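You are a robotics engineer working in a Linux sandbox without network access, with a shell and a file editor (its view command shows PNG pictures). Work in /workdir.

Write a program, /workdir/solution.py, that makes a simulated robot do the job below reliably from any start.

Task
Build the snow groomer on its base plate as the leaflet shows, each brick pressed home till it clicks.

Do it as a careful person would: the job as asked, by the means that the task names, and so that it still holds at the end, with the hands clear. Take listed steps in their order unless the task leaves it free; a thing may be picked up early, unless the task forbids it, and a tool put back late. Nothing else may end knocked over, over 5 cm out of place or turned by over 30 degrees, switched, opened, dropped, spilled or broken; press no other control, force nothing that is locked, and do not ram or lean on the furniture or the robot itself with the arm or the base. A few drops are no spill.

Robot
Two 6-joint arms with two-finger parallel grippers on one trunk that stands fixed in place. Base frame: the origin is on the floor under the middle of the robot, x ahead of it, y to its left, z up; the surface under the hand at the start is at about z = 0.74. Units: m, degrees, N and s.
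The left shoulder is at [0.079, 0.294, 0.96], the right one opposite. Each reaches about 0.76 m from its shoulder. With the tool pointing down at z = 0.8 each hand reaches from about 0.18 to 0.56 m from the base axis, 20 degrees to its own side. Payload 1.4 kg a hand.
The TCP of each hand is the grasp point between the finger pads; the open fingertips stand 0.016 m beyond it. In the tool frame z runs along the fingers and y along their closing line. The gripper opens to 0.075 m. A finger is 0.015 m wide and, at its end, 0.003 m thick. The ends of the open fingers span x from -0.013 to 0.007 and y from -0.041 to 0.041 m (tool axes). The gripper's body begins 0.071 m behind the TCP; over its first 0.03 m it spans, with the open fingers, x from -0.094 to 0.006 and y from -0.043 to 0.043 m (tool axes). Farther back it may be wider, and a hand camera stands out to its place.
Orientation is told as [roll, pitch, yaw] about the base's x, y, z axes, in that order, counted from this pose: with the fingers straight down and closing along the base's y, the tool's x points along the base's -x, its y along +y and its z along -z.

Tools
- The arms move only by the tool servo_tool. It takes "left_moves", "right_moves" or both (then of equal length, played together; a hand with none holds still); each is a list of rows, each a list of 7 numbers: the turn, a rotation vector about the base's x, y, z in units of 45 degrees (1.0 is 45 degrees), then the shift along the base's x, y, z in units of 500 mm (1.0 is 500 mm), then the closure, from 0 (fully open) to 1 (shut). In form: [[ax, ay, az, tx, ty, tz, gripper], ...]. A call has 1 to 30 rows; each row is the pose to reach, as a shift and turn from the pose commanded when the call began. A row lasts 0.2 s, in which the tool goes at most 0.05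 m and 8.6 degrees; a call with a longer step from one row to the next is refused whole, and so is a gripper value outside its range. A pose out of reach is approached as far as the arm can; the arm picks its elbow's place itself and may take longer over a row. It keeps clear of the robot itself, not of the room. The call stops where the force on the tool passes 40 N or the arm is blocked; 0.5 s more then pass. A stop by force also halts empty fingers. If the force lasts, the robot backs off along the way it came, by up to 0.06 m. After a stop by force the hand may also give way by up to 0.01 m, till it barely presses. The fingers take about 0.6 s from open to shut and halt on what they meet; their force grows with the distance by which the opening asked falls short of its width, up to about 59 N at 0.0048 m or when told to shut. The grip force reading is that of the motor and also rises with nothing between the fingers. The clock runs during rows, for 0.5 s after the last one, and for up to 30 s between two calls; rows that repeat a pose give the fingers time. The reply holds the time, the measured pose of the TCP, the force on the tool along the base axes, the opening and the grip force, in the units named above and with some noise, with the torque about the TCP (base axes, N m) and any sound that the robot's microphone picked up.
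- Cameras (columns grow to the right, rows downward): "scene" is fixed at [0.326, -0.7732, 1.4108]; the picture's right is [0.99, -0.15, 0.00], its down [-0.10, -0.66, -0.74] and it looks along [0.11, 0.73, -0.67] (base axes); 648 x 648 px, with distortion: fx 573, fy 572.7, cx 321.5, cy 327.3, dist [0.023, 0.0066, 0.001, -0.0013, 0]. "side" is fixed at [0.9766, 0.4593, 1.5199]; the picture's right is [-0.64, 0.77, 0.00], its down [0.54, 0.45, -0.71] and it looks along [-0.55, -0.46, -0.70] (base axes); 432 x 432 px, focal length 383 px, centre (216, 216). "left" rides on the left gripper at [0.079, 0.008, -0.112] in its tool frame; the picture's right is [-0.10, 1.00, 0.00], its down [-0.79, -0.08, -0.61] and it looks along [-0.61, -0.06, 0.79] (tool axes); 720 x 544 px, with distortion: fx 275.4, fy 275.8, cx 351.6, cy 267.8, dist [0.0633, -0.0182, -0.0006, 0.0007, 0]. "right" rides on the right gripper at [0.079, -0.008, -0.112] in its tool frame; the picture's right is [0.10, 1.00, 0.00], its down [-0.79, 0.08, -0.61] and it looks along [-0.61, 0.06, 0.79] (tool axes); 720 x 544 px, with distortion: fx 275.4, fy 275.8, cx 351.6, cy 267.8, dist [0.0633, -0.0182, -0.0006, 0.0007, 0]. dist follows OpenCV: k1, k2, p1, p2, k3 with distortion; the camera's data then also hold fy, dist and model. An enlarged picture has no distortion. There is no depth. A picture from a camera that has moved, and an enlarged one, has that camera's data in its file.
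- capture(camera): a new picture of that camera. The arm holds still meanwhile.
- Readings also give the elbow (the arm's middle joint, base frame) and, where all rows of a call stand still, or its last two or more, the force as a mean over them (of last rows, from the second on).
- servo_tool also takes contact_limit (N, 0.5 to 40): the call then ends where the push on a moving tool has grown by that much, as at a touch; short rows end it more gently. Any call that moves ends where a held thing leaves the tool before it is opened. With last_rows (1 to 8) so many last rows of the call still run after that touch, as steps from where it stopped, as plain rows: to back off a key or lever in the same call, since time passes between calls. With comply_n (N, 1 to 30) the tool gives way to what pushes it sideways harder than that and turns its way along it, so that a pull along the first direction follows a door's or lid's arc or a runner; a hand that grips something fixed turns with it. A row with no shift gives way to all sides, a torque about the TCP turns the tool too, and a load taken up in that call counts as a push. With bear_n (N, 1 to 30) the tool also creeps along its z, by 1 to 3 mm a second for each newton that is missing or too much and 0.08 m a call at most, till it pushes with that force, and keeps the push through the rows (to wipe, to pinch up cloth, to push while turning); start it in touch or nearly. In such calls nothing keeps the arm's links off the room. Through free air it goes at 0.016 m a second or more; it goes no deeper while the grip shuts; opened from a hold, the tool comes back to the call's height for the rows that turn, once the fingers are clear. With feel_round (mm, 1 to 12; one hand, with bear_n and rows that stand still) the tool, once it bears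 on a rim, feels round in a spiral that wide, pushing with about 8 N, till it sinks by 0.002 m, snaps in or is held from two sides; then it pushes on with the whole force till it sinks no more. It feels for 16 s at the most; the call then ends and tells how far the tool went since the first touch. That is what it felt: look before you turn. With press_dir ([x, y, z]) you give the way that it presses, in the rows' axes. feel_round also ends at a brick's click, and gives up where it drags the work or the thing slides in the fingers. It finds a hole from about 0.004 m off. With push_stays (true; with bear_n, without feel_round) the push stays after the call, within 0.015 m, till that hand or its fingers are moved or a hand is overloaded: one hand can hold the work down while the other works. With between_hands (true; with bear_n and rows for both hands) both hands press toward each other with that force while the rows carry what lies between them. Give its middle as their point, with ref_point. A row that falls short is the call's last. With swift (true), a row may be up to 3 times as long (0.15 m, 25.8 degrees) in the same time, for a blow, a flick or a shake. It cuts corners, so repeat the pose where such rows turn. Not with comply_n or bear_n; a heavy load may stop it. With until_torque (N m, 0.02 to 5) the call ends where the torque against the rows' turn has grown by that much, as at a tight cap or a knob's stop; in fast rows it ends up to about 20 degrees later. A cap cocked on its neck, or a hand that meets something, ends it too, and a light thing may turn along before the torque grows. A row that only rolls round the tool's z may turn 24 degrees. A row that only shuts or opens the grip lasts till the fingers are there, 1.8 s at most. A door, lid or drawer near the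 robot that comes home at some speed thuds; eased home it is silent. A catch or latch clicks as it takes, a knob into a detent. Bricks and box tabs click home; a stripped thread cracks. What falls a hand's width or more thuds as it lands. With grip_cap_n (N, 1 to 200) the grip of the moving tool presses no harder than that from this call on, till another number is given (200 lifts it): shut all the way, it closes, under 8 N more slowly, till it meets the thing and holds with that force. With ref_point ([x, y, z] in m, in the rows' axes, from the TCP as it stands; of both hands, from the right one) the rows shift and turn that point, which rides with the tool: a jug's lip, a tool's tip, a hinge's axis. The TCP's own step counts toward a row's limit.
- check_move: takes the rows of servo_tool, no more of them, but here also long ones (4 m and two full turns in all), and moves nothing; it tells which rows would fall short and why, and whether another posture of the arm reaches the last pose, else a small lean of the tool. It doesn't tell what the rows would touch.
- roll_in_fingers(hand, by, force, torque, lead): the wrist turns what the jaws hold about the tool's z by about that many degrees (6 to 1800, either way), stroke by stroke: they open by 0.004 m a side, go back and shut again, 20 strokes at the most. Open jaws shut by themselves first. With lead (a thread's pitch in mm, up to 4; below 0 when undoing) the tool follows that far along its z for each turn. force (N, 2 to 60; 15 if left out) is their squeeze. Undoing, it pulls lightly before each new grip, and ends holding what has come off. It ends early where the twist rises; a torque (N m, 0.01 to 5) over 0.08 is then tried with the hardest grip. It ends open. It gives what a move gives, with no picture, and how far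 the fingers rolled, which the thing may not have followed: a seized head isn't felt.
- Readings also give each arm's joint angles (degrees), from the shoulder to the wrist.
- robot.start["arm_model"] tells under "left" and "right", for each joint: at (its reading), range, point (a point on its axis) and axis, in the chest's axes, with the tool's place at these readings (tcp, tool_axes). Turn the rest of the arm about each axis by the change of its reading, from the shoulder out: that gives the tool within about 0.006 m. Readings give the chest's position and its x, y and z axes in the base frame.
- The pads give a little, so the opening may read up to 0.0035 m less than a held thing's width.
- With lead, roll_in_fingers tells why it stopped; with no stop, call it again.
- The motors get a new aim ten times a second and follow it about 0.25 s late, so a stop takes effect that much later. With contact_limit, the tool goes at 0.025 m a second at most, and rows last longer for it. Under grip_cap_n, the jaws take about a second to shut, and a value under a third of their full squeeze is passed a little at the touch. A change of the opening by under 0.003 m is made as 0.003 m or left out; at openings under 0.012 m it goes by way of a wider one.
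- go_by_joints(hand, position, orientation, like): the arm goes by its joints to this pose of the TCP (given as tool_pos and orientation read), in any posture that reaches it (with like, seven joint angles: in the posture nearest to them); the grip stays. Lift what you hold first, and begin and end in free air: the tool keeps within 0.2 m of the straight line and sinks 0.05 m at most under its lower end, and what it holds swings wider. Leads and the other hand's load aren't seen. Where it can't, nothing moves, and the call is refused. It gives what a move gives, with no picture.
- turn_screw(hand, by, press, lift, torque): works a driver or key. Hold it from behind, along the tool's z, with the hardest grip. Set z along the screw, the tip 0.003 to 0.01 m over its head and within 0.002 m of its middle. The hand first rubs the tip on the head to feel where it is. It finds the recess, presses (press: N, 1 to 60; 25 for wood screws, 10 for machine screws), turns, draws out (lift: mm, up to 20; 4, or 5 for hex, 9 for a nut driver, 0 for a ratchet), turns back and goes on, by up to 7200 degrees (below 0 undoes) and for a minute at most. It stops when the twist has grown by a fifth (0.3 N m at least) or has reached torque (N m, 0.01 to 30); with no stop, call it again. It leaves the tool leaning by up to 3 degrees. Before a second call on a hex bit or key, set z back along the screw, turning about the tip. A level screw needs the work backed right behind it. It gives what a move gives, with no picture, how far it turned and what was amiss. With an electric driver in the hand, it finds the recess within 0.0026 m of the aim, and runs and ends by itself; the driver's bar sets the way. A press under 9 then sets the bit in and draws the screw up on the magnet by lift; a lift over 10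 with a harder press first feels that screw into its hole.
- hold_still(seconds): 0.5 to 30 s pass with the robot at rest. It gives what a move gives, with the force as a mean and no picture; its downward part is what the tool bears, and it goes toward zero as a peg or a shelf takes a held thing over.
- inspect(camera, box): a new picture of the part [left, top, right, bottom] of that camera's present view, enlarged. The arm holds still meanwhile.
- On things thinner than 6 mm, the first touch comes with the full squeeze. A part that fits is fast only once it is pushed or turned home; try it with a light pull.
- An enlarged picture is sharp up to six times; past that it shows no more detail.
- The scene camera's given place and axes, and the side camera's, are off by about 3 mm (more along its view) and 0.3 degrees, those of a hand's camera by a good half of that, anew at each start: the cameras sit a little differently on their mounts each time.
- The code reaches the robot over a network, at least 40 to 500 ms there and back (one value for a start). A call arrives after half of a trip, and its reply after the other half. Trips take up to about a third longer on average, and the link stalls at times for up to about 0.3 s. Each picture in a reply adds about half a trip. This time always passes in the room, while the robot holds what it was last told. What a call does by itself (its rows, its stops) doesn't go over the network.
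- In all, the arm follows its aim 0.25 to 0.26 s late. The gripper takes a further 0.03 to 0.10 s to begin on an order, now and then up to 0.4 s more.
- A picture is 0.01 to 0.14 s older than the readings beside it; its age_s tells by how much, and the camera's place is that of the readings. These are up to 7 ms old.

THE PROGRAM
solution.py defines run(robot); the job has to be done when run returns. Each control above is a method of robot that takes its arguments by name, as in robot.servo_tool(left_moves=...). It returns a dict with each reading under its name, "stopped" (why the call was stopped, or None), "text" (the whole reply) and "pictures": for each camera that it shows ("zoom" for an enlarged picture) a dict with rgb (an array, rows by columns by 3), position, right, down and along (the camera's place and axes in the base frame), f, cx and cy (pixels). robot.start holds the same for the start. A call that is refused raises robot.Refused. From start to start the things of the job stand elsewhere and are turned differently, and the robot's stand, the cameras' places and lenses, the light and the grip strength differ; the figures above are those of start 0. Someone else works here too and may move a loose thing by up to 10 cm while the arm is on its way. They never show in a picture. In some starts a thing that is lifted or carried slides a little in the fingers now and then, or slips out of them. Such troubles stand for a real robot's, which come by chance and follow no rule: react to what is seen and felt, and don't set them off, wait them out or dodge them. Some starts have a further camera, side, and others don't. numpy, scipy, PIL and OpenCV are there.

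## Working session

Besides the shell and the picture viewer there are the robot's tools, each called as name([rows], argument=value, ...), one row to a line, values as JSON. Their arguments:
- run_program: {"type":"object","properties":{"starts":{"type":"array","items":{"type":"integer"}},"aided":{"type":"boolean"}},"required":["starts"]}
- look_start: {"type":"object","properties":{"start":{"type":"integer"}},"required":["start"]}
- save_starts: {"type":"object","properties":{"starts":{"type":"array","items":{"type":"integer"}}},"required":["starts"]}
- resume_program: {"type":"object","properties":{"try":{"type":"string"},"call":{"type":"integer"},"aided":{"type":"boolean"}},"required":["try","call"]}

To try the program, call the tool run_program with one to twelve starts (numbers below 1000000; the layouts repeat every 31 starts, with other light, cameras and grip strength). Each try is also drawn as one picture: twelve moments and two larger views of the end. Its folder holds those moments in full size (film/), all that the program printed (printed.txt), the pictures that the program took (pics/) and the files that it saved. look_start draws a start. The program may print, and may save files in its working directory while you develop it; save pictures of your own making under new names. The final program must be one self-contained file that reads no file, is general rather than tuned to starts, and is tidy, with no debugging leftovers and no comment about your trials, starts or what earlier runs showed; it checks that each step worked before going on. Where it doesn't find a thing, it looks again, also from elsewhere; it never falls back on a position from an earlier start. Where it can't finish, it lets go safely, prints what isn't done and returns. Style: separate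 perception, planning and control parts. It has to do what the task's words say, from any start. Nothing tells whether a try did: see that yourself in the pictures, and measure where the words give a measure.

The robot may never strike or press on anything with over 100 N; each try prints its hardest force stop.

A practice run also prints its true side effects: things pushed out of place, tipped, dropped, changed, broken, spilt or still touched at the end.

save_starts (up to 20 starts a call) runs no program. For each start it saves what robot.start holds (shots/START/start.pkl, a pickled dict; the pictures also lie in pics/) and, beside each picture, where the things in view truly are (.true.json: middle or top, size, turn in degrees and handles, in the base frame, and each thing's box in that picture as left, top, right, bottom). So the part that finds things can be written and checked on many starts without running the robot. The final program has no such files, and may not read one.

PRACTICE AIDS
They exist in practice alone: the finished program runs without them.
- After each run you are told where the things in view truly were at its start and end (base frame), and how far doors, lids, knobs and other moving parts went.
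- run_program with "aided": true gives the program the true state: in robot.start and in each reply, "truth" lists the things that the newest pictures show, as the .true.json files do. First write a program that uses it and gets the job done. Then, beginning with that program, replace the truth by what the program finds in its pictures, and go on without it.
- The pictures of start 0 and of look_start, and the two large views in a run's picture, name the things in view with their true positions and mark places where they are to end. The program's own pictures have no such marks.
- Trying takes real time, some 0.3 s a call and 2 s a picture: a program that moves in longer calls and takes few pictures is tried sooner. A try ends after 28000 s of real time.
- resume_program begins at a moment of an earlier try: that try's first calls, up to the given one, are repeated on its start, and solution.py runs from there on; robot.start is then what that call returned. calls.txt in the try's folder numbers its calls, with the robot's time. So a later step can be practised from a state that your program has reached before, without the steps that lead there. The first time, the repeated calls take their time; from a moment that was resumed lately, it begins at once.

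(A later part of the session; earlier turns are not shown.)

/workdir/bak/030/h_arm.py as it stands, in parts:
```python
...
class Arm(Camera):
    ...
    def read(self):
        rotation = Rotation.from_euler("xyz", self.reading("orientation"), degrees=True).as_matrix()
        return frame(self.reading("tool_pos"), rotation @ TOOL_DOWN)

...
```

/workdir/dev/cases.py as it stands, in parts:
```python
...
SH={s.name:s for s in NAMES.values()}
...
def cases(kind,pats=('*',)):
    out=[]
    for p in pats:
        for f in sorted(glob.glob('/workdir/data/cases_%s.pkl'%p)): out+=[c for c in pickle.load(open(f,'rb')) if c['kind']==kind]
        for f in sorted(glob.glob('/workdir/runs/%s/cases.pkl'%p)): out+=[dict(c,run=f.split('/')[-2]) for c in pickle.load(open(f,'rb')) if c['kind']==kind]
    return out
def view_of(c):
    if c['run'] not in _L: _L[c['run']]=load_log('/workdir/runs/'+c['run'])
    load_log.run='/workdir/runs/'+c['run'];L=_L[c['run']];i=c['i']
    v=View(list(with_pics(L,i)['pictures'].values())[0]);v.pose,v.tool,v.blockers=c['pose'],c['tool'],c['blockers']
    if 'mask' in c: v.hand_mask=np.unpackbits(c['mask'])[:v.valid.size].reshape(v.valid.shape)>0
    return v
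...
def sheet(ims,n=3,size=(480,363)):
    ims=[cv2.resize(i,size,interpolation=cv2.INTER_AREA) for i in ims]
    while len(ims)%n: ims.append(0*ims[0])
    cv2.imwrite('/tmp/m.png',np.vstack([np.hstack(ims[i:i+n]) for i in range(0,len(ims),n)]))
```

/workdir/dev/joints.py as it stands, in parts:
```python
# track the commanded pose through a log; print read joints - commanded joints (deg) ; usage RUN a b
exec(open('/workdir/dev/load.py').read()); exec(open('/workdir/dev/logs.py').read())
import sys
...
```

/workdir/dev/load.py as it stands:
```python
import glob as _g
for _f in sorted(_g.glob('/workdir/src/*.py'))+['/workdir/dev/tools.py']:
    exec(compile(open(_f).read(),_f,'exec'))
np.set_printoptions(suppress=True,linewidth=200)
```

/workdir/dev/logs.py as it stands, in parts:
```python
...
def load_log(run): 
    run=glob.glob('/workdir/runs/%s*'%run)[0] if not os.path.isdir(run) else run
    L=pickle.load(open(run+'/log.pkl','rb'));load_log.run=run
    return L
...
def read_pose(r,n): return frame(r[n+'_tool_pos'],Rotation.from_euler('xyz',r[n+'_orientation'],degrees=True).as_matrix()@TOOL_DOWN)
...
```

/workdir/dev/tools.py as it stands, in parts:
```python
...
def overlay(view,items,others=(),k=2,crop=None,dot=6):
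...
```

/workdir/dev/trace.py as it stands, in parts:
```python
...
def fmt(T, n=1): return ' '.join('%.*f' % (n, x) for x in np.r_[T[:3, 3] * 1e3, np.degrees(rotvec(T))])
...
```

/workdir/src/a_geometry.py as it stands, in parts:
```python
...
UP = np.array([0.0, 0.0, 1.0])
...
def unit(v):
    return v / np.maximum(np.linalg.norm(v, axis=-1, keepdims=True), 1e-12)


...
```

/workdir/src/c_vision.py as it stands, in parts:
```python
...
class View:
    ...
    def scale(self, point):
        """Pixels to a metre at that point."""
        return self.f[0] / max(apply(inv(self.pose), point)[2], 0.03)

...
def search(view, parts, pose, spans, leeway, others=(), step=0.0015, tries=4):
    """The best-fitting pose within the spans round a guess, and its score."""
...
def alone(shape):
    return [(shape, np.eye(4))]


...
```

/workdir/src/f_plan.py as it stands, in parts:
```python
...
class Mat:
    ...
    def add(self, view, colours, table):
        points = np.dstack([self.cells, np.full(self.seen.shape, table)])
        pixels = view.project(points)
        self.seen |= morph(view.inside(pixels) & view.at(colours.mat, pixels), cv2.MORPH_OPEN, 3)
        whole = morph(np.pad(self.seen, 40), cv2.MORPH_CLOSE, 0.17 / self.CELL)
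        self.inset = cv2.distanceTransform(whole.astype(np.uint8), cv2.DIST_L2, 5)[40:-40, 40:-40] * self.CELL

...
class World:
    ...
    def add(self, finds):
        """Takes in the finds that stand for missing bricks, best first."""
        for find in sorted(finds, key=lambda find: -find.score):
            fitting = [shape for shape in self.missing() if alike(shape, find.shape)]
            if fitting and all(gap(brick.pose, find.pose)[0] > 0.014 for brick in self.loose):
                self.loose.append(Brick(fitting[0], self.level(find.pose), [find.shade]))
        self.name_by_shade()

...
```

```bash
cd /workdir; cat dev/cases.py dev/tools.py; grep -n "^BETWEEN_PADS\|^IN_FINGERS\|^SLIDING\|^FALLEN" src/*.py; cat > /tmp/a.py <<'E'
exec(open('/workdir/dev/cases.py').read())
import inspect
E
python /tmp/a.py
```

```text
# offline cases: exec after load.py
exec(open('/workdir/dev/logs.py').read())
SH={s.name:s for s in NAMES.values()}
_L={}
def cases(kind,pats=('*',)):
    out=[]
    for p in pats:
        for f in sorted(glob.glob('/workdir/data/cases_%s.pkl'%p)): out+=[c for c in pickle.load(open(f,'rb')) if c['kind']==kind]
        for f in sorted(glob.glob('/workdir/runs/%s/cases.pkl'%p)): out+=[dict(c,run=f.split('/')[-2]) for c in pickle.load(open(f,'rb')) if c['kind']==kind]
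    return out
def view_of(c):
    if c['run'] not in _L: _L[c['run']]=load_log('/workdir/runs/'+c['run'])
    load_log.run='/workdir/runs/'+c['run'];L=_L[c['run']];i=c['i']
    v=View(list(with_pics(L,i)['pictures'].values())[0]);v.pose,v.tool,v.blockers=c['pose'],c['tool'],c['blockers']
    if 'mask' in c: v.hand_mask=np.unpackbits(c['mask'])[:v.valid.size].reshape(v.valid.shape)>0
    return v
def world_of(c):
    w=World();w.plate,w.table=c['plate'],c['table'];w.built=[LEAFLET[i] for i in c['built']];w.loose=[Brick(SH[n],p) for n,p in c['loose']];return w
def sheet(ims,n=3,size=(480,363)):
    ims=[cv2.resize(i,size,interpolation=cv2.INTER_AREA) for i in ims]
    while len(ims)%n: ims.append(0*ims[0])
    cv2.imwrite('/tmp/m.png',np.vstack([np.hstack(ims[i:i+n]) for i in range(0,len(ims),n)]))
# dev-only helpers, appended to experiments
import pickle
NAMES={'light blue base plate':BASE_PLATE,'yellow two-by-four sloped brick':YELLOW_SLOPE,'grey two-by-four brick':GREY_2X4,'black two-by-two sloped brick':BLACK_SLOPE,'black two-by-four brick':BLACK_2X4,'red two-by-six brick':RED_2X6,'yellow one-by-two brick':YELLOW_1X2,'white two-by-four brick':WHITE_2X4,'red two-by-four sloped brick':RED_SLOPE,'red two-by-four building plate':RED_PLATE,'orange round brick':ORANGE_ROUND,'grey round brick':GREY_ROUND}
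def true_pose(t):
    s=NAMES[t['name']]
    yaw=np.radians(t['yaw'])+(0 if s.form=='slope' or s is BASE_PLATE else np.pi/2)
    return s,upright(*t['centre'][:2],t['foot_top_z'][0],yaw)
def overlay(view,items,others=(),k=2,crop=None,dot=6):
    im=cv2.resize(view.rgb[:,:,::-1],None,fx=k,fy=k,interpolation=cv2.INTER_CUBIC)
    im=(255*(im/255.)**.7).astype(np.uint8);allp=[]
    for i,(parts,pose) in enumerate(items):
        oth=list(others)+[(s,p2@p) for j,(pp,p2) in enumerate(items) if j!=i for s,p in pp]
        e=Edges(view,parts,pose,oth)
        u=(view.project(apply(pose,e.points))+.5)*k-.5;allp.append(u)
        for x in u: cv2.circle(im,tuple(np.round(x*8).astype(int)),dot,[(0,255,0),(255,0,255),(0,255,255)][i%3],-1,cv2.LINE_AA,3)
    if crop is not None and len(allp[-1]):
        c=allp[-1].mean(0).astype(int);im=cv2.getRectSubPix(im,crop,(float(c[0]),float(c[1])))
    return im
def fmt(T): return np.r_[T[:3,3]*1e3,np.degrees(rotvec(T))].round(2).tolist()
LOG=[]
_init=Link.__init__
def _start(self,robot):
    _init(self,robot);LOG.append(('start',{},dict(robot.start)))
Link.__init__=_start
_call=Link.call
def _logged(self,name,**a):
    r=_call(self,name,**a)
    extra=[x for x in r['text'].split('\n') if not x.startswith(('left_','right_','chest','time_s','right joints','left joints','taken','stops so far','stopped in')) and 'has an f, cx' not in x]
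    if extra or r['stopped']: print('   [%d]'%len(LOG),(r['stopped'] or '').split('hand): ')[-1].split('; the comm')[0],*extra)
    LOG.append((name,a,{k:v for k,v in r.items()}))
    return r
Link.call=_logged
def save_log(): pickle.dump(LOG,open('log.pkl','wb'))
def tool_pose(p,yaw,pitch=0,roll=0): return frame(p,Rotation.from_euler('xyz',[roll,pitch,yaw],degrees=True).as_matrix()@TOOL_DOWN)
def truths(link):
    t=link.readings['truth'];t=t['things'] if isinstance(t,dict) else t
    return [true_pose(x) for x in t]
src/d_survey.py:258:FALLEN = np.array([0.01, 0.01, 0.002, 0.1, 0.1, 0.2])
src/d_survey.py:260:IN_FINGERS = np.array([0.002, 0.002, 0.002, 0.02, 0.02, 0.02])
src/d_survey.py:261:BETWEEN_PADS = np.array([0.002, 0.002, 0.002, 0.0005, 0.002, 0.0005])
src/d_survey.py:262:SLIDING = np.array([0.003, 0.001, 0.003, 0.02, 0.06, 0.02])       # how far a brick may well be off in the fingersTraceback (most recent call last):
  File "/tmp/a.py", line 1, in <module>
    exec(open('/workdir/dev/cases.py').read())
    ~~~~^^^^^^^^^^^^^^^^^^^^^^^^^^^^^^^^^^^^^^
  File "<string>", line 3, in <module>
NameError: name 'NAMES' is not defined
```

```bash
cd /workdir; cat > /tmp/a.py <<'E'
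exec(open('/workdir/dev/load.py').read()); exec(open('/workdir/dev/cases.py').read())
C=[c for c in cases('held',('031*',)) if c['shape']=='grey round brick']
seen=set();ims=[]
for c in C:
    if c['run'] in seen: continue
    seen.add(c['run']);v=view_of(c);s=SH[c['shape']]
    im=overlay(v,[(alone(s),v.tool@c['fit'])],k=2,crop=(640,640),dot=12)
    cv2.putText(im,'%s %d %.2f'%(c['run'][-3:],c['i'],c['score']),(5,25),0,.8,(0,255,255),2);ims.append(im);print(c['run'],c['i'],fmt(c['held']),fmt(c['fit']),v.scale((v.tool@c['fit'])[:3,3]))
sheet(ims[:6],3,(520,520))
E
python /tmp/a.py
```

```text
031_start140 640 [-0.53, 0.0, 24.45, 88.81, 156.29, -0.42] [-2.89, 0.6, 26.74, 88.77, 156.21, -0.34] 9729.641535380155
031_start141 738 [-0.11, 0.0, 23.79, -0.95, 179.87, 0.23] [-0.22, -0.1, 23.9, -0.95, 179.88, 0.23] 9697.001423825508
031_start142 903 [6.52, 0.0, 26.38, -0.97, -159.6, 0.6] [5.23, -0.24, 29.13, -1.03, -156.78, 0.18] 9727.647256182918
031_start143 728 [0.18, 0.0, 19.14, 155.42, 90.57, -0.41] [-1.23, -0.01, 19.65, 155.36, 90.54, -0.11] 9824.08089672885
031_start144 652 [-0.36, 0.0, 24.51, 0.95, -179.95, -0.14] [-0.84, -0.19, 25.04, 0.95, -179.96, -0.43] 9548.20325368664
031_start145 552 [0.59, -0.0, 24.78, 126.52, -127.77, -0.03] [0.72, 0.53, 25.3, 126.52, -127.78, -0.02] 9736.996321337572
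031_start147 748 [-0.81, 0.0, 26.77, 0.07, -179.87, 0.55] [-0.34, -0.02, 28.61, 0.03, -179.74, 0.46] 9434.145741577306
```

View /tmp/m.png

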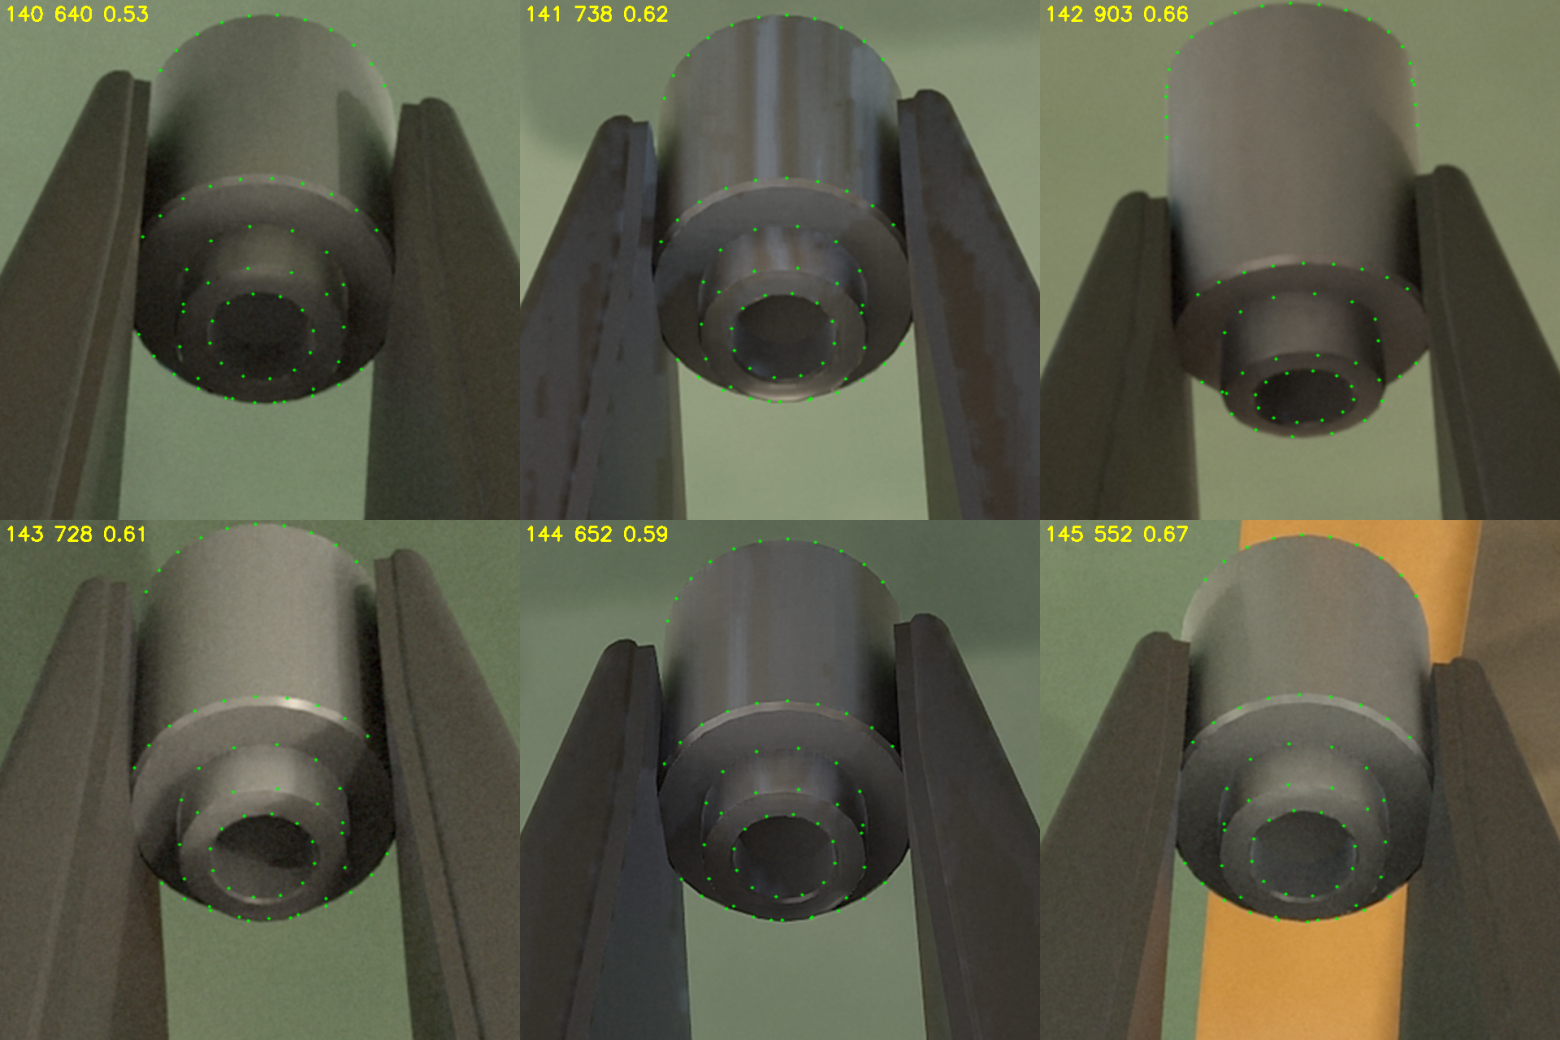

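```bash
cd /workdir; cat > dev/pops.py <<'E'
# force/torque (arm axes: out, across, up) through the calls from the click to the release; usage pops.py NNN [all]
exec(open('/workdir/dev/load.py').read()); exec(open('/workdir/dev/logs.py').read())
import sys,re
for run in sorted(glob.glob('/workdir/runs/%s_*'%sys.argv[1])):
    L=load_log(run);steps=[(int(m[1]),m[2],m[3]) for m in re.finditer(r'\[(\d+)\] STEP BUILD (.*) (left|right)',open(run+'/trace.txt').read())]
    for (a,name,h),(b,_,_) in zip(steps,steps[1:]+[(len(L),0,0)]):
        if not re.search(sys.argv[2],name): continue
        c=next((i for i in range(a,b) if 'click' in str(L[i][2].get('heard'))),None)
        if c is None: continue
        out=[]
        for i in range(c,b):
            n,k,r=L[i]
            if n!='servo_tool' or h+'_moves' not in k: continue
            T=read_pose(r,h);base=np.array([.06,.3 if h=='left' else -.3]);e=unit(np.r_[T[:2,3]-base,0]);B=np.array([e,np.cross(UP,e),UP])
            out.append('%.0f %.0f %.0f/%s%s'%(*(B@r[h+'_contact_force']),','.join('%.0f'%x for x in 100*B@r[h+'_wrist_torque']),' '+r['heard'].upper() if 'heard' in r else ''))
            if k[h+'_moves'][-1][6]<.99: break
        print(run[-3:],c,name[:12],'j5 %.0f'%L[c][2][h+'_joint angles'][6],' > '.join(out[:6]))
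E
python dev/pops.py 031 'black 2x2|1x2'; python dev/pops.py 030 'black 2x2' | head -8
```

```text
140 231 black 2x2 sl j5 57 -2 -1 16/-1,-21,0 CLICK > 3 -2 11/3,-10,4 > -4 -0 8/1,-15,1 POP > -3 -2 8/-5,-15,-1 > -1 -0 3/1,-13,2
140 286 black 2x2 sl j5 60 0 -1 15/-5,-22,-1 CLICK > -5 -0 8/-11,-12,-1 POP > -4 0 8/-12,-16,4 > -4 1 8/-6,-18,-1 > -4 1 6/-1,-12,1
140 397 yellow 1x2 b j5 57 1 0 16/-2,-23,-2 CLICK > 2 0 7/0,-6,3 > -2 0 3/7,-13,3 > -3 -1 0/2,-1,3
140 421 yellow 1x2 b j5 63 -2 1 17/-16,-23,1 CLICK > -4 0 8/2,-11,5 > 2 -1 9/2,-12,5 > 1 0 8/5,-9,2 > -4 1 0/2,4,1
141 181 black 2x2 sl j5 -13 6 -1 35/-8,24,0 CLICK > -1 -0 19/-6,15,1 > -3 -1 9/4,6,-1 > 3 0 8/9,10,0 > -0 1 1/5,2,-1
141 229 black 2x2 sl j5 -21 6 1 26/-30,-0,-2 CLICK > -5 1 19/-15,-10,-6 > 1 1 13/-16,14,-3 > -1 1 8/-16,4,-6 > -0 -0 -1/2,-0,-1
141 374 yellow 1x2 b j5 86 1 1 34/15,10,1 CLICK > 2 1 15/19,18,0 POP > 2 -1 5/6,12,3 > -3 0 1/-7,-1,2
141 431 yellow 1x2 b j5 -106 -2 0 17/-14,-15,-7 CLICK > 4 1 10/8,14,-5 > -3 1 7/-12,2,-2 > -1 2 6/-14,-7,-5 > 1 0 -0/-2,-1,0
142 201 black 2x2 sl j5 -84 5 1 33/-37,35,-5 CLICK > -1 -0 16/22,16,-11 > -3 -0 6/5,1,-2 > -1 -0 2/-6,-1,0
142 241 black 2x2 sl j5 83 -2 -1 17/11,-16,4 CLICK > -4 -1 7/4,-1,9 > 1 -0 0/3,-1,-1
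142 391 yellow 1x2 b j5 -82 -1 -1 18/5,23,-4 CLICK > 3 1 4/3,12,0 > -3 -0 0/-2,-3,4
142 437 yellow 1x2 b j5 -25 -6 -1 34/24,-44,1 CLICK, POP > -6 -2 36/-50,2,4 > -5 -0 18/1,-12,0 POP, CLICK > 2 -0 12/12,-4,11 POP > -7 -0 7/9,-12,8 > -2 -0 1/-0,-1,2
143 213 black 2x2 sl j5 -110 -0 -1 14/-4,-18,3 CLICK, POP > -1 -1 24/-4,-35,4 CLICK > -3 1 16/38,-12,1 > -2 2 8/7,-4,-2 POP > -5 1 5/4,-9,-3 > -2 0 1/-4,-5,-2
143 266 black 2x2 sl j5 61 4 0 17/-11,12,4 CLICK > -3 2 9/-18,1,4 > 4 0 9/-20,5,5 > -3 -0 6/-5,-3,5 > 3 0 6/-1,-10,-1
143 397 yellow 1x2 b j5 58 3 1 18/-15,38,7 CLICK > 3 2 7/-19,11,3 > -2 1 0/4,2,0
143 471 yellow 1x2 b j5 63 3 1 17/-6,18,4 CLICK > -4 1 8/-7,6,0 > -4 -0 7/-3,1,0 > -4 -0 1/8,-3,-2
144 175 black 2x2 sl j5 -47 -1 -1 27/23,-1,0 CLICK > -1 -0 19/5,-35,7 > -4 0 11/10,-35,5 POP > -3 0 8/8,-32,4 > -4 -0 1/2,-2,0
144 238 black 2x2 sl j5 -51 3 0 29/11,29,0 CLICK > -3 0 16/14,-45,-2 > 2 1 8/4,-6,-5 > -1 -0 8/1,-8,-9 > -2 0 3/-4,-7,-3
144 351 yellow 1x2 b j5 -38 0 0 16/-19,2,2 CLICK > 1 -1 9/-5,7,5 > 3 -1 10/-9,14,2 POP > 5 1 9/-8,12,3 > -4 -0 0/3,0,2
144 431 yellow 1x2 b j5 -50 -2 -0 16/9,-20,4 CLICK > 0 -0 9/13,1,1 > -2 0 7/19,1,2 > -3 -1 4/17,1,3 > -0 0 1/1,3,1
145 162 black 2x2 sl j5 -85 0 1 12/5,8,-7 CLICK > 2 0 5/5,5,-3 > -1 -1 2/-4,-0,2
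145 201 black 2x2 sl j5 -21 -0 -1 19/9,-33,-3 CLICK > 1 -0 10/7,-16,-2 POP > -5 -0 6/7,-18,-1 > -1 -0 1/-3,1,1
145 335 yellow 1x2 b j5 -98 -3 -0 19/0,-18,-1 CLICK > -2 -1 6/-4,-9,-1 > -5 1 1/-1,-1,2
145 357 yellow 1x2 b j5 -22 -1 1 18/-2,-25,6 CLICK > 2 2 10/-11,1,4 > -5 1 8/-15,-5,3 > -5 0 8/-5,-12,4 > -2 0 1/-1,1,2
146 200 black 2x2 sl j5 -62 1 -0 15/3,-13,-4 CLICK > 0 1 8/6,-7,-8 > -4 -2 6/10,-12,-2 POP > -0 -0 -0/-0,1,-4 CLICK
146 239 black 2x2 sl j5 -66 3 1 18/8,22,-14 CLICK > 3 2 10/-1,8,-1 > -4 2 7/-5,-16,7 > -0 0 1/-1,1,0
146 338 yellow 1x2 b j5 -60 2 -0 15/-1,21,0 CLICK > -1 -0 6/-1,4,1 > 1 0 1/-3,5,1
146 387 yellow 1x2 b j5 -64 2 -0 16/2,22,-2 CLICK > -2 -0 8/7,6,0 > -2 1 4/2,2,-1 > 1 -1 1/2,5,-1
147 227 black 2x2 sl j5 -71 0 1 16/-16,8,2 CLICK > -4 0 9/-14,-24,-3 > -4 1 8/-12,-20,1 POP > -4 0 8/-18,-18,6 > -1 -0 3/1,-4,2
147 319 black 2x2 sl j5 96 3 -2 35/11,30,-1 CLICK > 2 1 22/33,49,-11 POP > -2 0 9/16,19,-5 > -4 -0 6/8,6,-4 > -4 0 5/0,8,1
147 479 yellow 1x2 b j5 -72 3 2 16/-7,11,6 CLICK > -1 0 10/-8,-17,3 > -3 -1 7/2,-14,10 > 0 -2 8/-5,-15,7 > -2 -0 0/-2,-0,2
147 507 yellow 1x2 b j5 96 4 1 17/-18,22,-8 CLICK > -3 1 7/-11,-16,-5 > -4 2 7/-1,-13,-6 > -4 0 7/-4,-12,-7 > -1 0 1/-6,1,-2
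132 228 black 2x2 sl j5 -49 2 1 13/5,-1,-6 CLICK > 0 -0 8/8,7,-1 > 2 0 10/17,22,-3 > -2 -1 7/12,5,-3 > -1 -0 1/1,1,-4
132 276 black 2x2 sl j5 -54 2 0 14/6,17,-5 CLICK > 4 3 10/-4,39,-9 > 4 2 6/2,36,-7 > -3 -0 0/-3,-1,-5
133 430 black 2x2 sl j5 -84 2 -0 16/4,12,-8 CLICK > -1 1 7/-2,-9,-2 > -4 0 2/-4,-7,0
134 398 black 2x2 sl j5 20 -0 -1 12/3,5,-2 CLICK > 4 0 5/10,15,-7 > -2 1 0/-3,1,-2
134 480 black 2x2 sl j5 29 3 -0 13/9,26,0 CLICK > 1 1 5/1,9,-3 > 1 0 -1/-3,-3,-4
135 268 black 2x2 sl j5 -96 1 1 18/-19,15,2 CLICK > -2 -0 8/-7,-7,3 > -3 1 6/-1,-7,-1 > 2 -0 1/-1,1,-3
135 310 black 2x2 sl j5 -94 3 -0 20/4,27,2 CLICK > 3 -2 10/-3,10,5 > 1 -1 8/0,5,1 > -4 -1 7/3,-4,1 > 0 -0 0/-1,0,1
136 245 black 2x2 sl j5 90 4 1 27/0,31,1 CLICK > -2 0 10/-3,0,1 > 1 0 6/-11,7,1 > 1 -0 -0/1,2,-2
```

```bash
cd /workdir; grep -n "STEP\|MISHAP" runs/031_start146/trace.txt | cut -c1-130 | tail -32
```

```text
635:[1400] STEP relay red 2x6 brick left -10/32 cost 5.5 from [0.409 0.09 ] to [0.41 0.09] t=1876
641:[1416] STEP relay red 2x6 brick left -10/32 cost 5.5 from [0.409 0.09 ] to [0.41 0.09] t=1895
647:[1432] STEP relay red 2x6 brick left -10/32 cost 5.5 from [0.41 0.09] to [0.41 0.09] t=1914
653:[1447] STEP relay red 2x6 brick left -10/32 cost 5.5 from [0.41 0.09] to [0.41 0.09] t=1933
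659:[1463] STEP relay red 2x6 brick left -10/32 cost 5.5 from [0.41  0.089] to [0.41 0.09] t=1952
665:[1478] STEP relay red 2x6 brick left -10/32 cost 5.5 from [0.409 0.091] to [0.41 0.09] t=1971
671:[1494] STEP relay red 2x6 brick left -10/32 cost 5.5 from [0.409 0.09 ] to [0.41 0.09] t=1990
677:[1510] STEP relay red 2x6 brick left -10/32 cost 5.5 from [0.41  0.091] to [0.41 0.09] t=2009
683:[1526] STEP relay red 2x6 brick left -10/32 cost 5.5 from [0.41  0.091] to [0.41 0.09] t=2029
689:[1541] STEP relay red 2x6 brick left -10/32 cost 5.5 from [0.41  0.089] to [0.41 0.09] t=2047
695:[1557] STEP relay red 2x6 brick left -10/32 cost 5.5 from [0.41 0.09] to [0.41 0.09] t=2067
701:[1573] STEP relay red 2x6 brick left -10/32 cost 5.5 from [0.411 0.09 ] to [0.41 0.09] t=2086
707:[1589] STEP relay red 2x6 brick left -10/32 cost 5.5 from [0.411 0.09 ] to [0.41 0.09] t=2105
713:[1605] STEP relay red 2x6 brick left -10/32 cost 5.5 from [0.41 0.09] to [0.41 0.09] t=2123
719:[1621] STEP relay red 2x6 brick left -10/32 cost 5.5 from [0.41 0.09] to [0.41 0.09] t=2142
725:[1637] STEP relay red 2x6 brick left -10/32 cost 5.5 from [0.41  0.089] to [0.41 0.09] t=2161
731:[1652] STEP relay red 2x6 brick left -10/32 cost 5.5 from [0.409 0.09 ] to [0.41 0.09] t=2179
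737:[1668] STEP relay red 2x6 brick left -10/32 cost 5.5 from [0.409 0.091] to [0.41 0.09] t=2198
743:[1684] STEP relay red 2x6 brick left -10/32 cost 5.5 from [0.41 0.09] to [0.41 0.09] t=2217
749:[1699] STEP relay red 2x6 brick left -10/32 cost 5.5 from [0.41 0.09] to [0.41 0.09] t=2235
755:[1715] STEP relay red 2x6 brick left -10/32 cost 5.5 from [0.41 0.09] to [0.41 0.09] t=2254
761:[1731] STEP relay red 2x6 brick left -10/32 cost 5.5 from [0.409 0.09 ] to [0.41 0.09] t=2273
767:[1747] STEP relay red 2x6 brick left -10/32 cost 5.5 from [0.41 0.09] to [0.41 0.09] t=2292
773:[1763] STEP relay red 2x6 brick left -10/32 cost 5.5 from [0.41 0.09] to [0.41 0.09] t=2311
779:[1779] STEP relay red 2x6 brick left -10/32 cost 5.5 from [0.41 0.09] to [0.41 0.09] t=2330
785:[1795] STEP relay red 2x6 brick left -10/32 cost 5.5 from [0.41 0.09] to [0.41 0.09] t=2349
791:[1811] STEP relay red 2x6 brick left -10/32 cost 5.5 from [0.41 0.09] to [0.41 0.09] t=2367
797:[1827] STEP relay red 2x6 brick left -10/32 cost 5.5 from [0.409 0.09 ] to [0.41 0.09] t=2386
803:[1842] STEP relay red 2x6 brick left -10/32 cost 5.5 from [0.41 0.09] to [0.41 0.09] t=2404
809:[1858] STEP relay red 2x6 brick left -10/32 cost 5.5 from [0.409 0.09 ] to [0.41 0.09] t=2423
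815:[1874] STEP relay red 2x6 brick left -10/32 cost 5.5 from [0.409 0.09 ] to [0.41 0.09] t=2442
821:[1890] STEP relay red 2x6 brick left -10/32 cost 5.5 from [0.41  0.089] to [0.41 0.09] t=2461
```

```bash
cd /workdir; wc -l src/*.py; cat src/h_arm.py
```

```text
   178 src/a_geometry.py
   146 src/b_bricks.py
   257 src/c_vision.py
   327 src/d_survey.py
   142 src/e_calib.py
   197 src/f_plan.py
   460 src/g_grasps.py
   208 src/h_arm.py
   504 src/i_work.py
   245 src/j_job.py
  2664 total


# ======================================================================================
# Control: moving and looking with one arm
# ======================================================================================

class Mishap(Exception):
    """A step went wrong; what the world no longer knows has been struck from it."""


class OutOfReach(Mishap):
    """A closer look has shown that the step can't be taken as planned."""


class Link:
    """Passes calls to the robot and keeps its newest readings."""

    def __init__(self, robot):
        self.robot, self.readings = robot, dict(robot.start)
        self.clicks = self.pops = 0     # a brick clicks as it goes home and pops if it comes loose again

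    @property
    def bricks_home(self):
        return self.clicks - self.pops

    def call(self, name, **arguments):
        try:
            reply = getattr(self.robot, name)(**arguments)
        except self.robot.Refused as refusal:
            raise Mishap(f"the robot refused a call: {refusal}") from None
        self.readings.update(reply)
        heard = str(reply.get("heard", ""))
        self.clicks += heard.count("click")
        self.pops += heard.count("pop")
        return reply


def cut_short(reply):
    return bool(reply["stopped"]) or "out of reach" in reply["text"]


def zoom_box(view, points, least, most_zoom=5.5):
    """A box of the view's proportions round these points, no smaller than `least` pixels across."""
    pixels = view.project(points).clip(0, view.size)
    low, high = pixels.min(0), pixels.max(0)
    share = np.clip(max(((high - low) / view.size).max(), least / view.size[0]), 1 / most_zoom, 1)
    half = view.size * share / 2
    middle = np.clip((low + high) / 2, half, view.size - half)
    return [int(round(edge)) for edge in np.r_[middle - half, middle + half]]


class Camera:
    def __init__(self, link, name):
        self.link, self.name = link, name
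        self.lens = View(link.readings["pictures"][name])

    def look(self, points=None, least=0):
        """A new picture, enlarged round the points if any are given."""
        if points is None:
            return View(self.link.call("capture", camera=self.name)["pictures"][self.name])
        box = zoom_box(self.lens, points, least)
        return View(self.link.call("inspect", camera=self.name, box=box)["pictures"]["zoom"])


class Arm(Camera):
    """One arm and its camera. Poses given to it and told by it are true ones, as far as its errors are known."""

    ROW_SHIFT, ROW_TURN = 0.04, np.radians(7.5)
    STIFFNESS = np.array([300, 300, 200, 12, 12, 12])       # of the joints' motors, N m to a radian

    def __init__(self, link, name):
        super().__init__(link, name)
        kinematics = Kinematics(link.readings["arm_model"][name], np.array(link.readings["chest position"]))
        self.read = self.reported               # the newest pose told by a reply or a picture
        self.command = self.read                # what that would be if nothing held the hand up
        self.skew, self.views = np.eye(4), 0    # by how much the pictures differ from the replies
        self.model = ArmModel(kinematics, inv(self.read) @ self.lens.told)
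        self.closure = 0.0

    def __repr__(self):
        return self.name + " hand"

    def reading(self, what):
        return self.link.readings[f"{self.name}_{what}"]

    @property
    def reported(self):
        rotation = Rotation.from_euler("xyz", self.reading("orientation"), degrees=True).as_matrix()
        return frame(self.reading("tool_pos"), rotation @ TOOL_DOWN)

    @property
    def q(self):
        return np.radians(self.reading("joint angles"))[self.model.kinematics.used]

    @property
    def opening(self):
        return float(self.reading("opening"))

    @property
    def force(self):
        return np.array(self.reading("contact_force"))

    @property
    def pose(self):
        return self.model.correction(self.q) @ self.read

    @property
    def aimed(self):
        """The true pose that the hand would have if nothing held it up."""
        return self.model.correction(self.q) @ self.command

    def as_read(self, pose):
        """What the readings will tell when the hand truly has this pose."""
        q = self.model.joints(pose)
        return inv(self.model.correction(self.q if np.isnan(q).any() else q)) @ pose

    def exerting(self, force, torque):
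        """The command with which the soft motors push down with that force and turn with that torque about the TCP."""
        kinematics, q = self.model.kinematics, self.q
        give = kinematics.torques(q, np.r_[-force * UP, torque]) / self.STIFFNESS
        return displaced(self.read, displacement(kinematics.forward(q), kinematics.forward(q + give)))

    def exerted(self):
        """The command that accounts for the force and the torque that are read."""
        return self.exerting(max(self.force[2], 0), -np.array(self.reading("wrist_torque")))

    def pushing(self, force, point):
        """The command with which the hand pushes straight down through a point."""
        return self.exerting(force, np.cross(point - self.pose[:3, 3], -force * UP))

    def play(self, commands, **options):
        """Sends a list of commands as the rows of one call. Where the robot changes the last, the load tells it."""
        steps = [displacement(self.command, command) for command in commands]
        rows = [[*np.degrees(step[3:]) / 45, *step[:3] / 0.5, self.closure] for step in steps]
        reply = self.link.call("servo_tool", **{self.name + "_moves": np.array(rows).tolist()}, **options)
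        self.read = self.reported @ self.skew
        self.command = self.exerted() if cut_short(reply) or "bear_n" in options else commands[-1]
        return reply

    def rows_through(self, commands, row_shift, least=1):
        rows, start = [], self.command
        for goal in commands:
            distance, angle = gap(start, goal)
            count = int(np.ceil(max(distance / row_shift, angle / self.ROW_TURN, least)))
            rows += [between(start, goal, k / count) for k in range(1, count + 1)]
            start = goal
        return rows

    def steer(self, *goals, row_shift=ROW_SHIFT, **options):
        """Takes the command through the poses in straight lines; ends early where a call is cut short."""
        rows = self.rows_through([self.as_read(goal) for goal in goals], row_shift)
        for first in range(0, len(rows), 30):
            reply = self.play(rows[first:first + 30], **options)
            if cut_short(reply):
                break
        return reply

    def move(self, *goals, **options):
        """Steers from free air, where the command counts as being where the hand is."""
        self.command = self.read
        return self.steer(*goals, **options)

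    def lean(self, command):
        """Changes the push on what the hand rests on, and waits for the force to be read."""
        return self.play(self.rows_through([command], self.ROW_SHIFT, 4) + [command] * 2)

    def press(self, force, point):
        """Makes up what is missing of that force, straight down through a point."""
        more = displacement(self.pushing(max(self.force[2], 0), point), self.pushing(force, point))
        return self.lean(displaced(self.command, more))

    def shift_push(self, force, point):
        """Takes a firm push from where the torque shows it to be to another point."""
        return self.lean(displaced(self.command, displacement(self.exerted(), self.pushing(force, point))))

    def bear(self, force, rows):
        """Creeps down, for so many rows, till it pushes with that force."""
        return self.play([self.command] * rows, bear_n=force, press_dir=(-UP).tolist())

    def set_opening(self, opening):
        """The opening that the next rows will ask for."""
        self.closure = float(np.clip(1 - opening / OPEN, 0, 1))

    def grip(self, opening):
        self.set_opening(opening)
        return self.play([self.command])

    def placed(self, view):
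        """Puts a view of this hand's camera where it truly was."""
        view.tool = self.model.correction(view.q) @ view.read
        view.pose, view.leeway = view.tool @ self.model.true_mount, self.model.leeway
        return view

    def mounted(self, view):
        """Places a new view and marks what the hand hides in it."""
        mount = self.model.true_mount
        view.q, view.read = self.q, view.told @ inv(self.model.mount)
        self.read, self.views = view.read, self.views + 1
        self.skew = between(self.skew, inv(self.reported) @ view.read, 1 / self.views)
        self.placed(view)
        view.blockers = [hull_planes(apply(inv(mount), block)) for block in hand_blocks(self.opening, 0.001)]
        view.hand_mask = np.any([silhouette(view, apply(view.tool, block))
                                 for block in hand_blocks(self.opening, 0.004)], axis=0)
        return view

    def look(self, points=None, least=0):
        self.lens.pose = self.pose @ self.model.true_mount
        return self.mounted(super().look(points, least))
```

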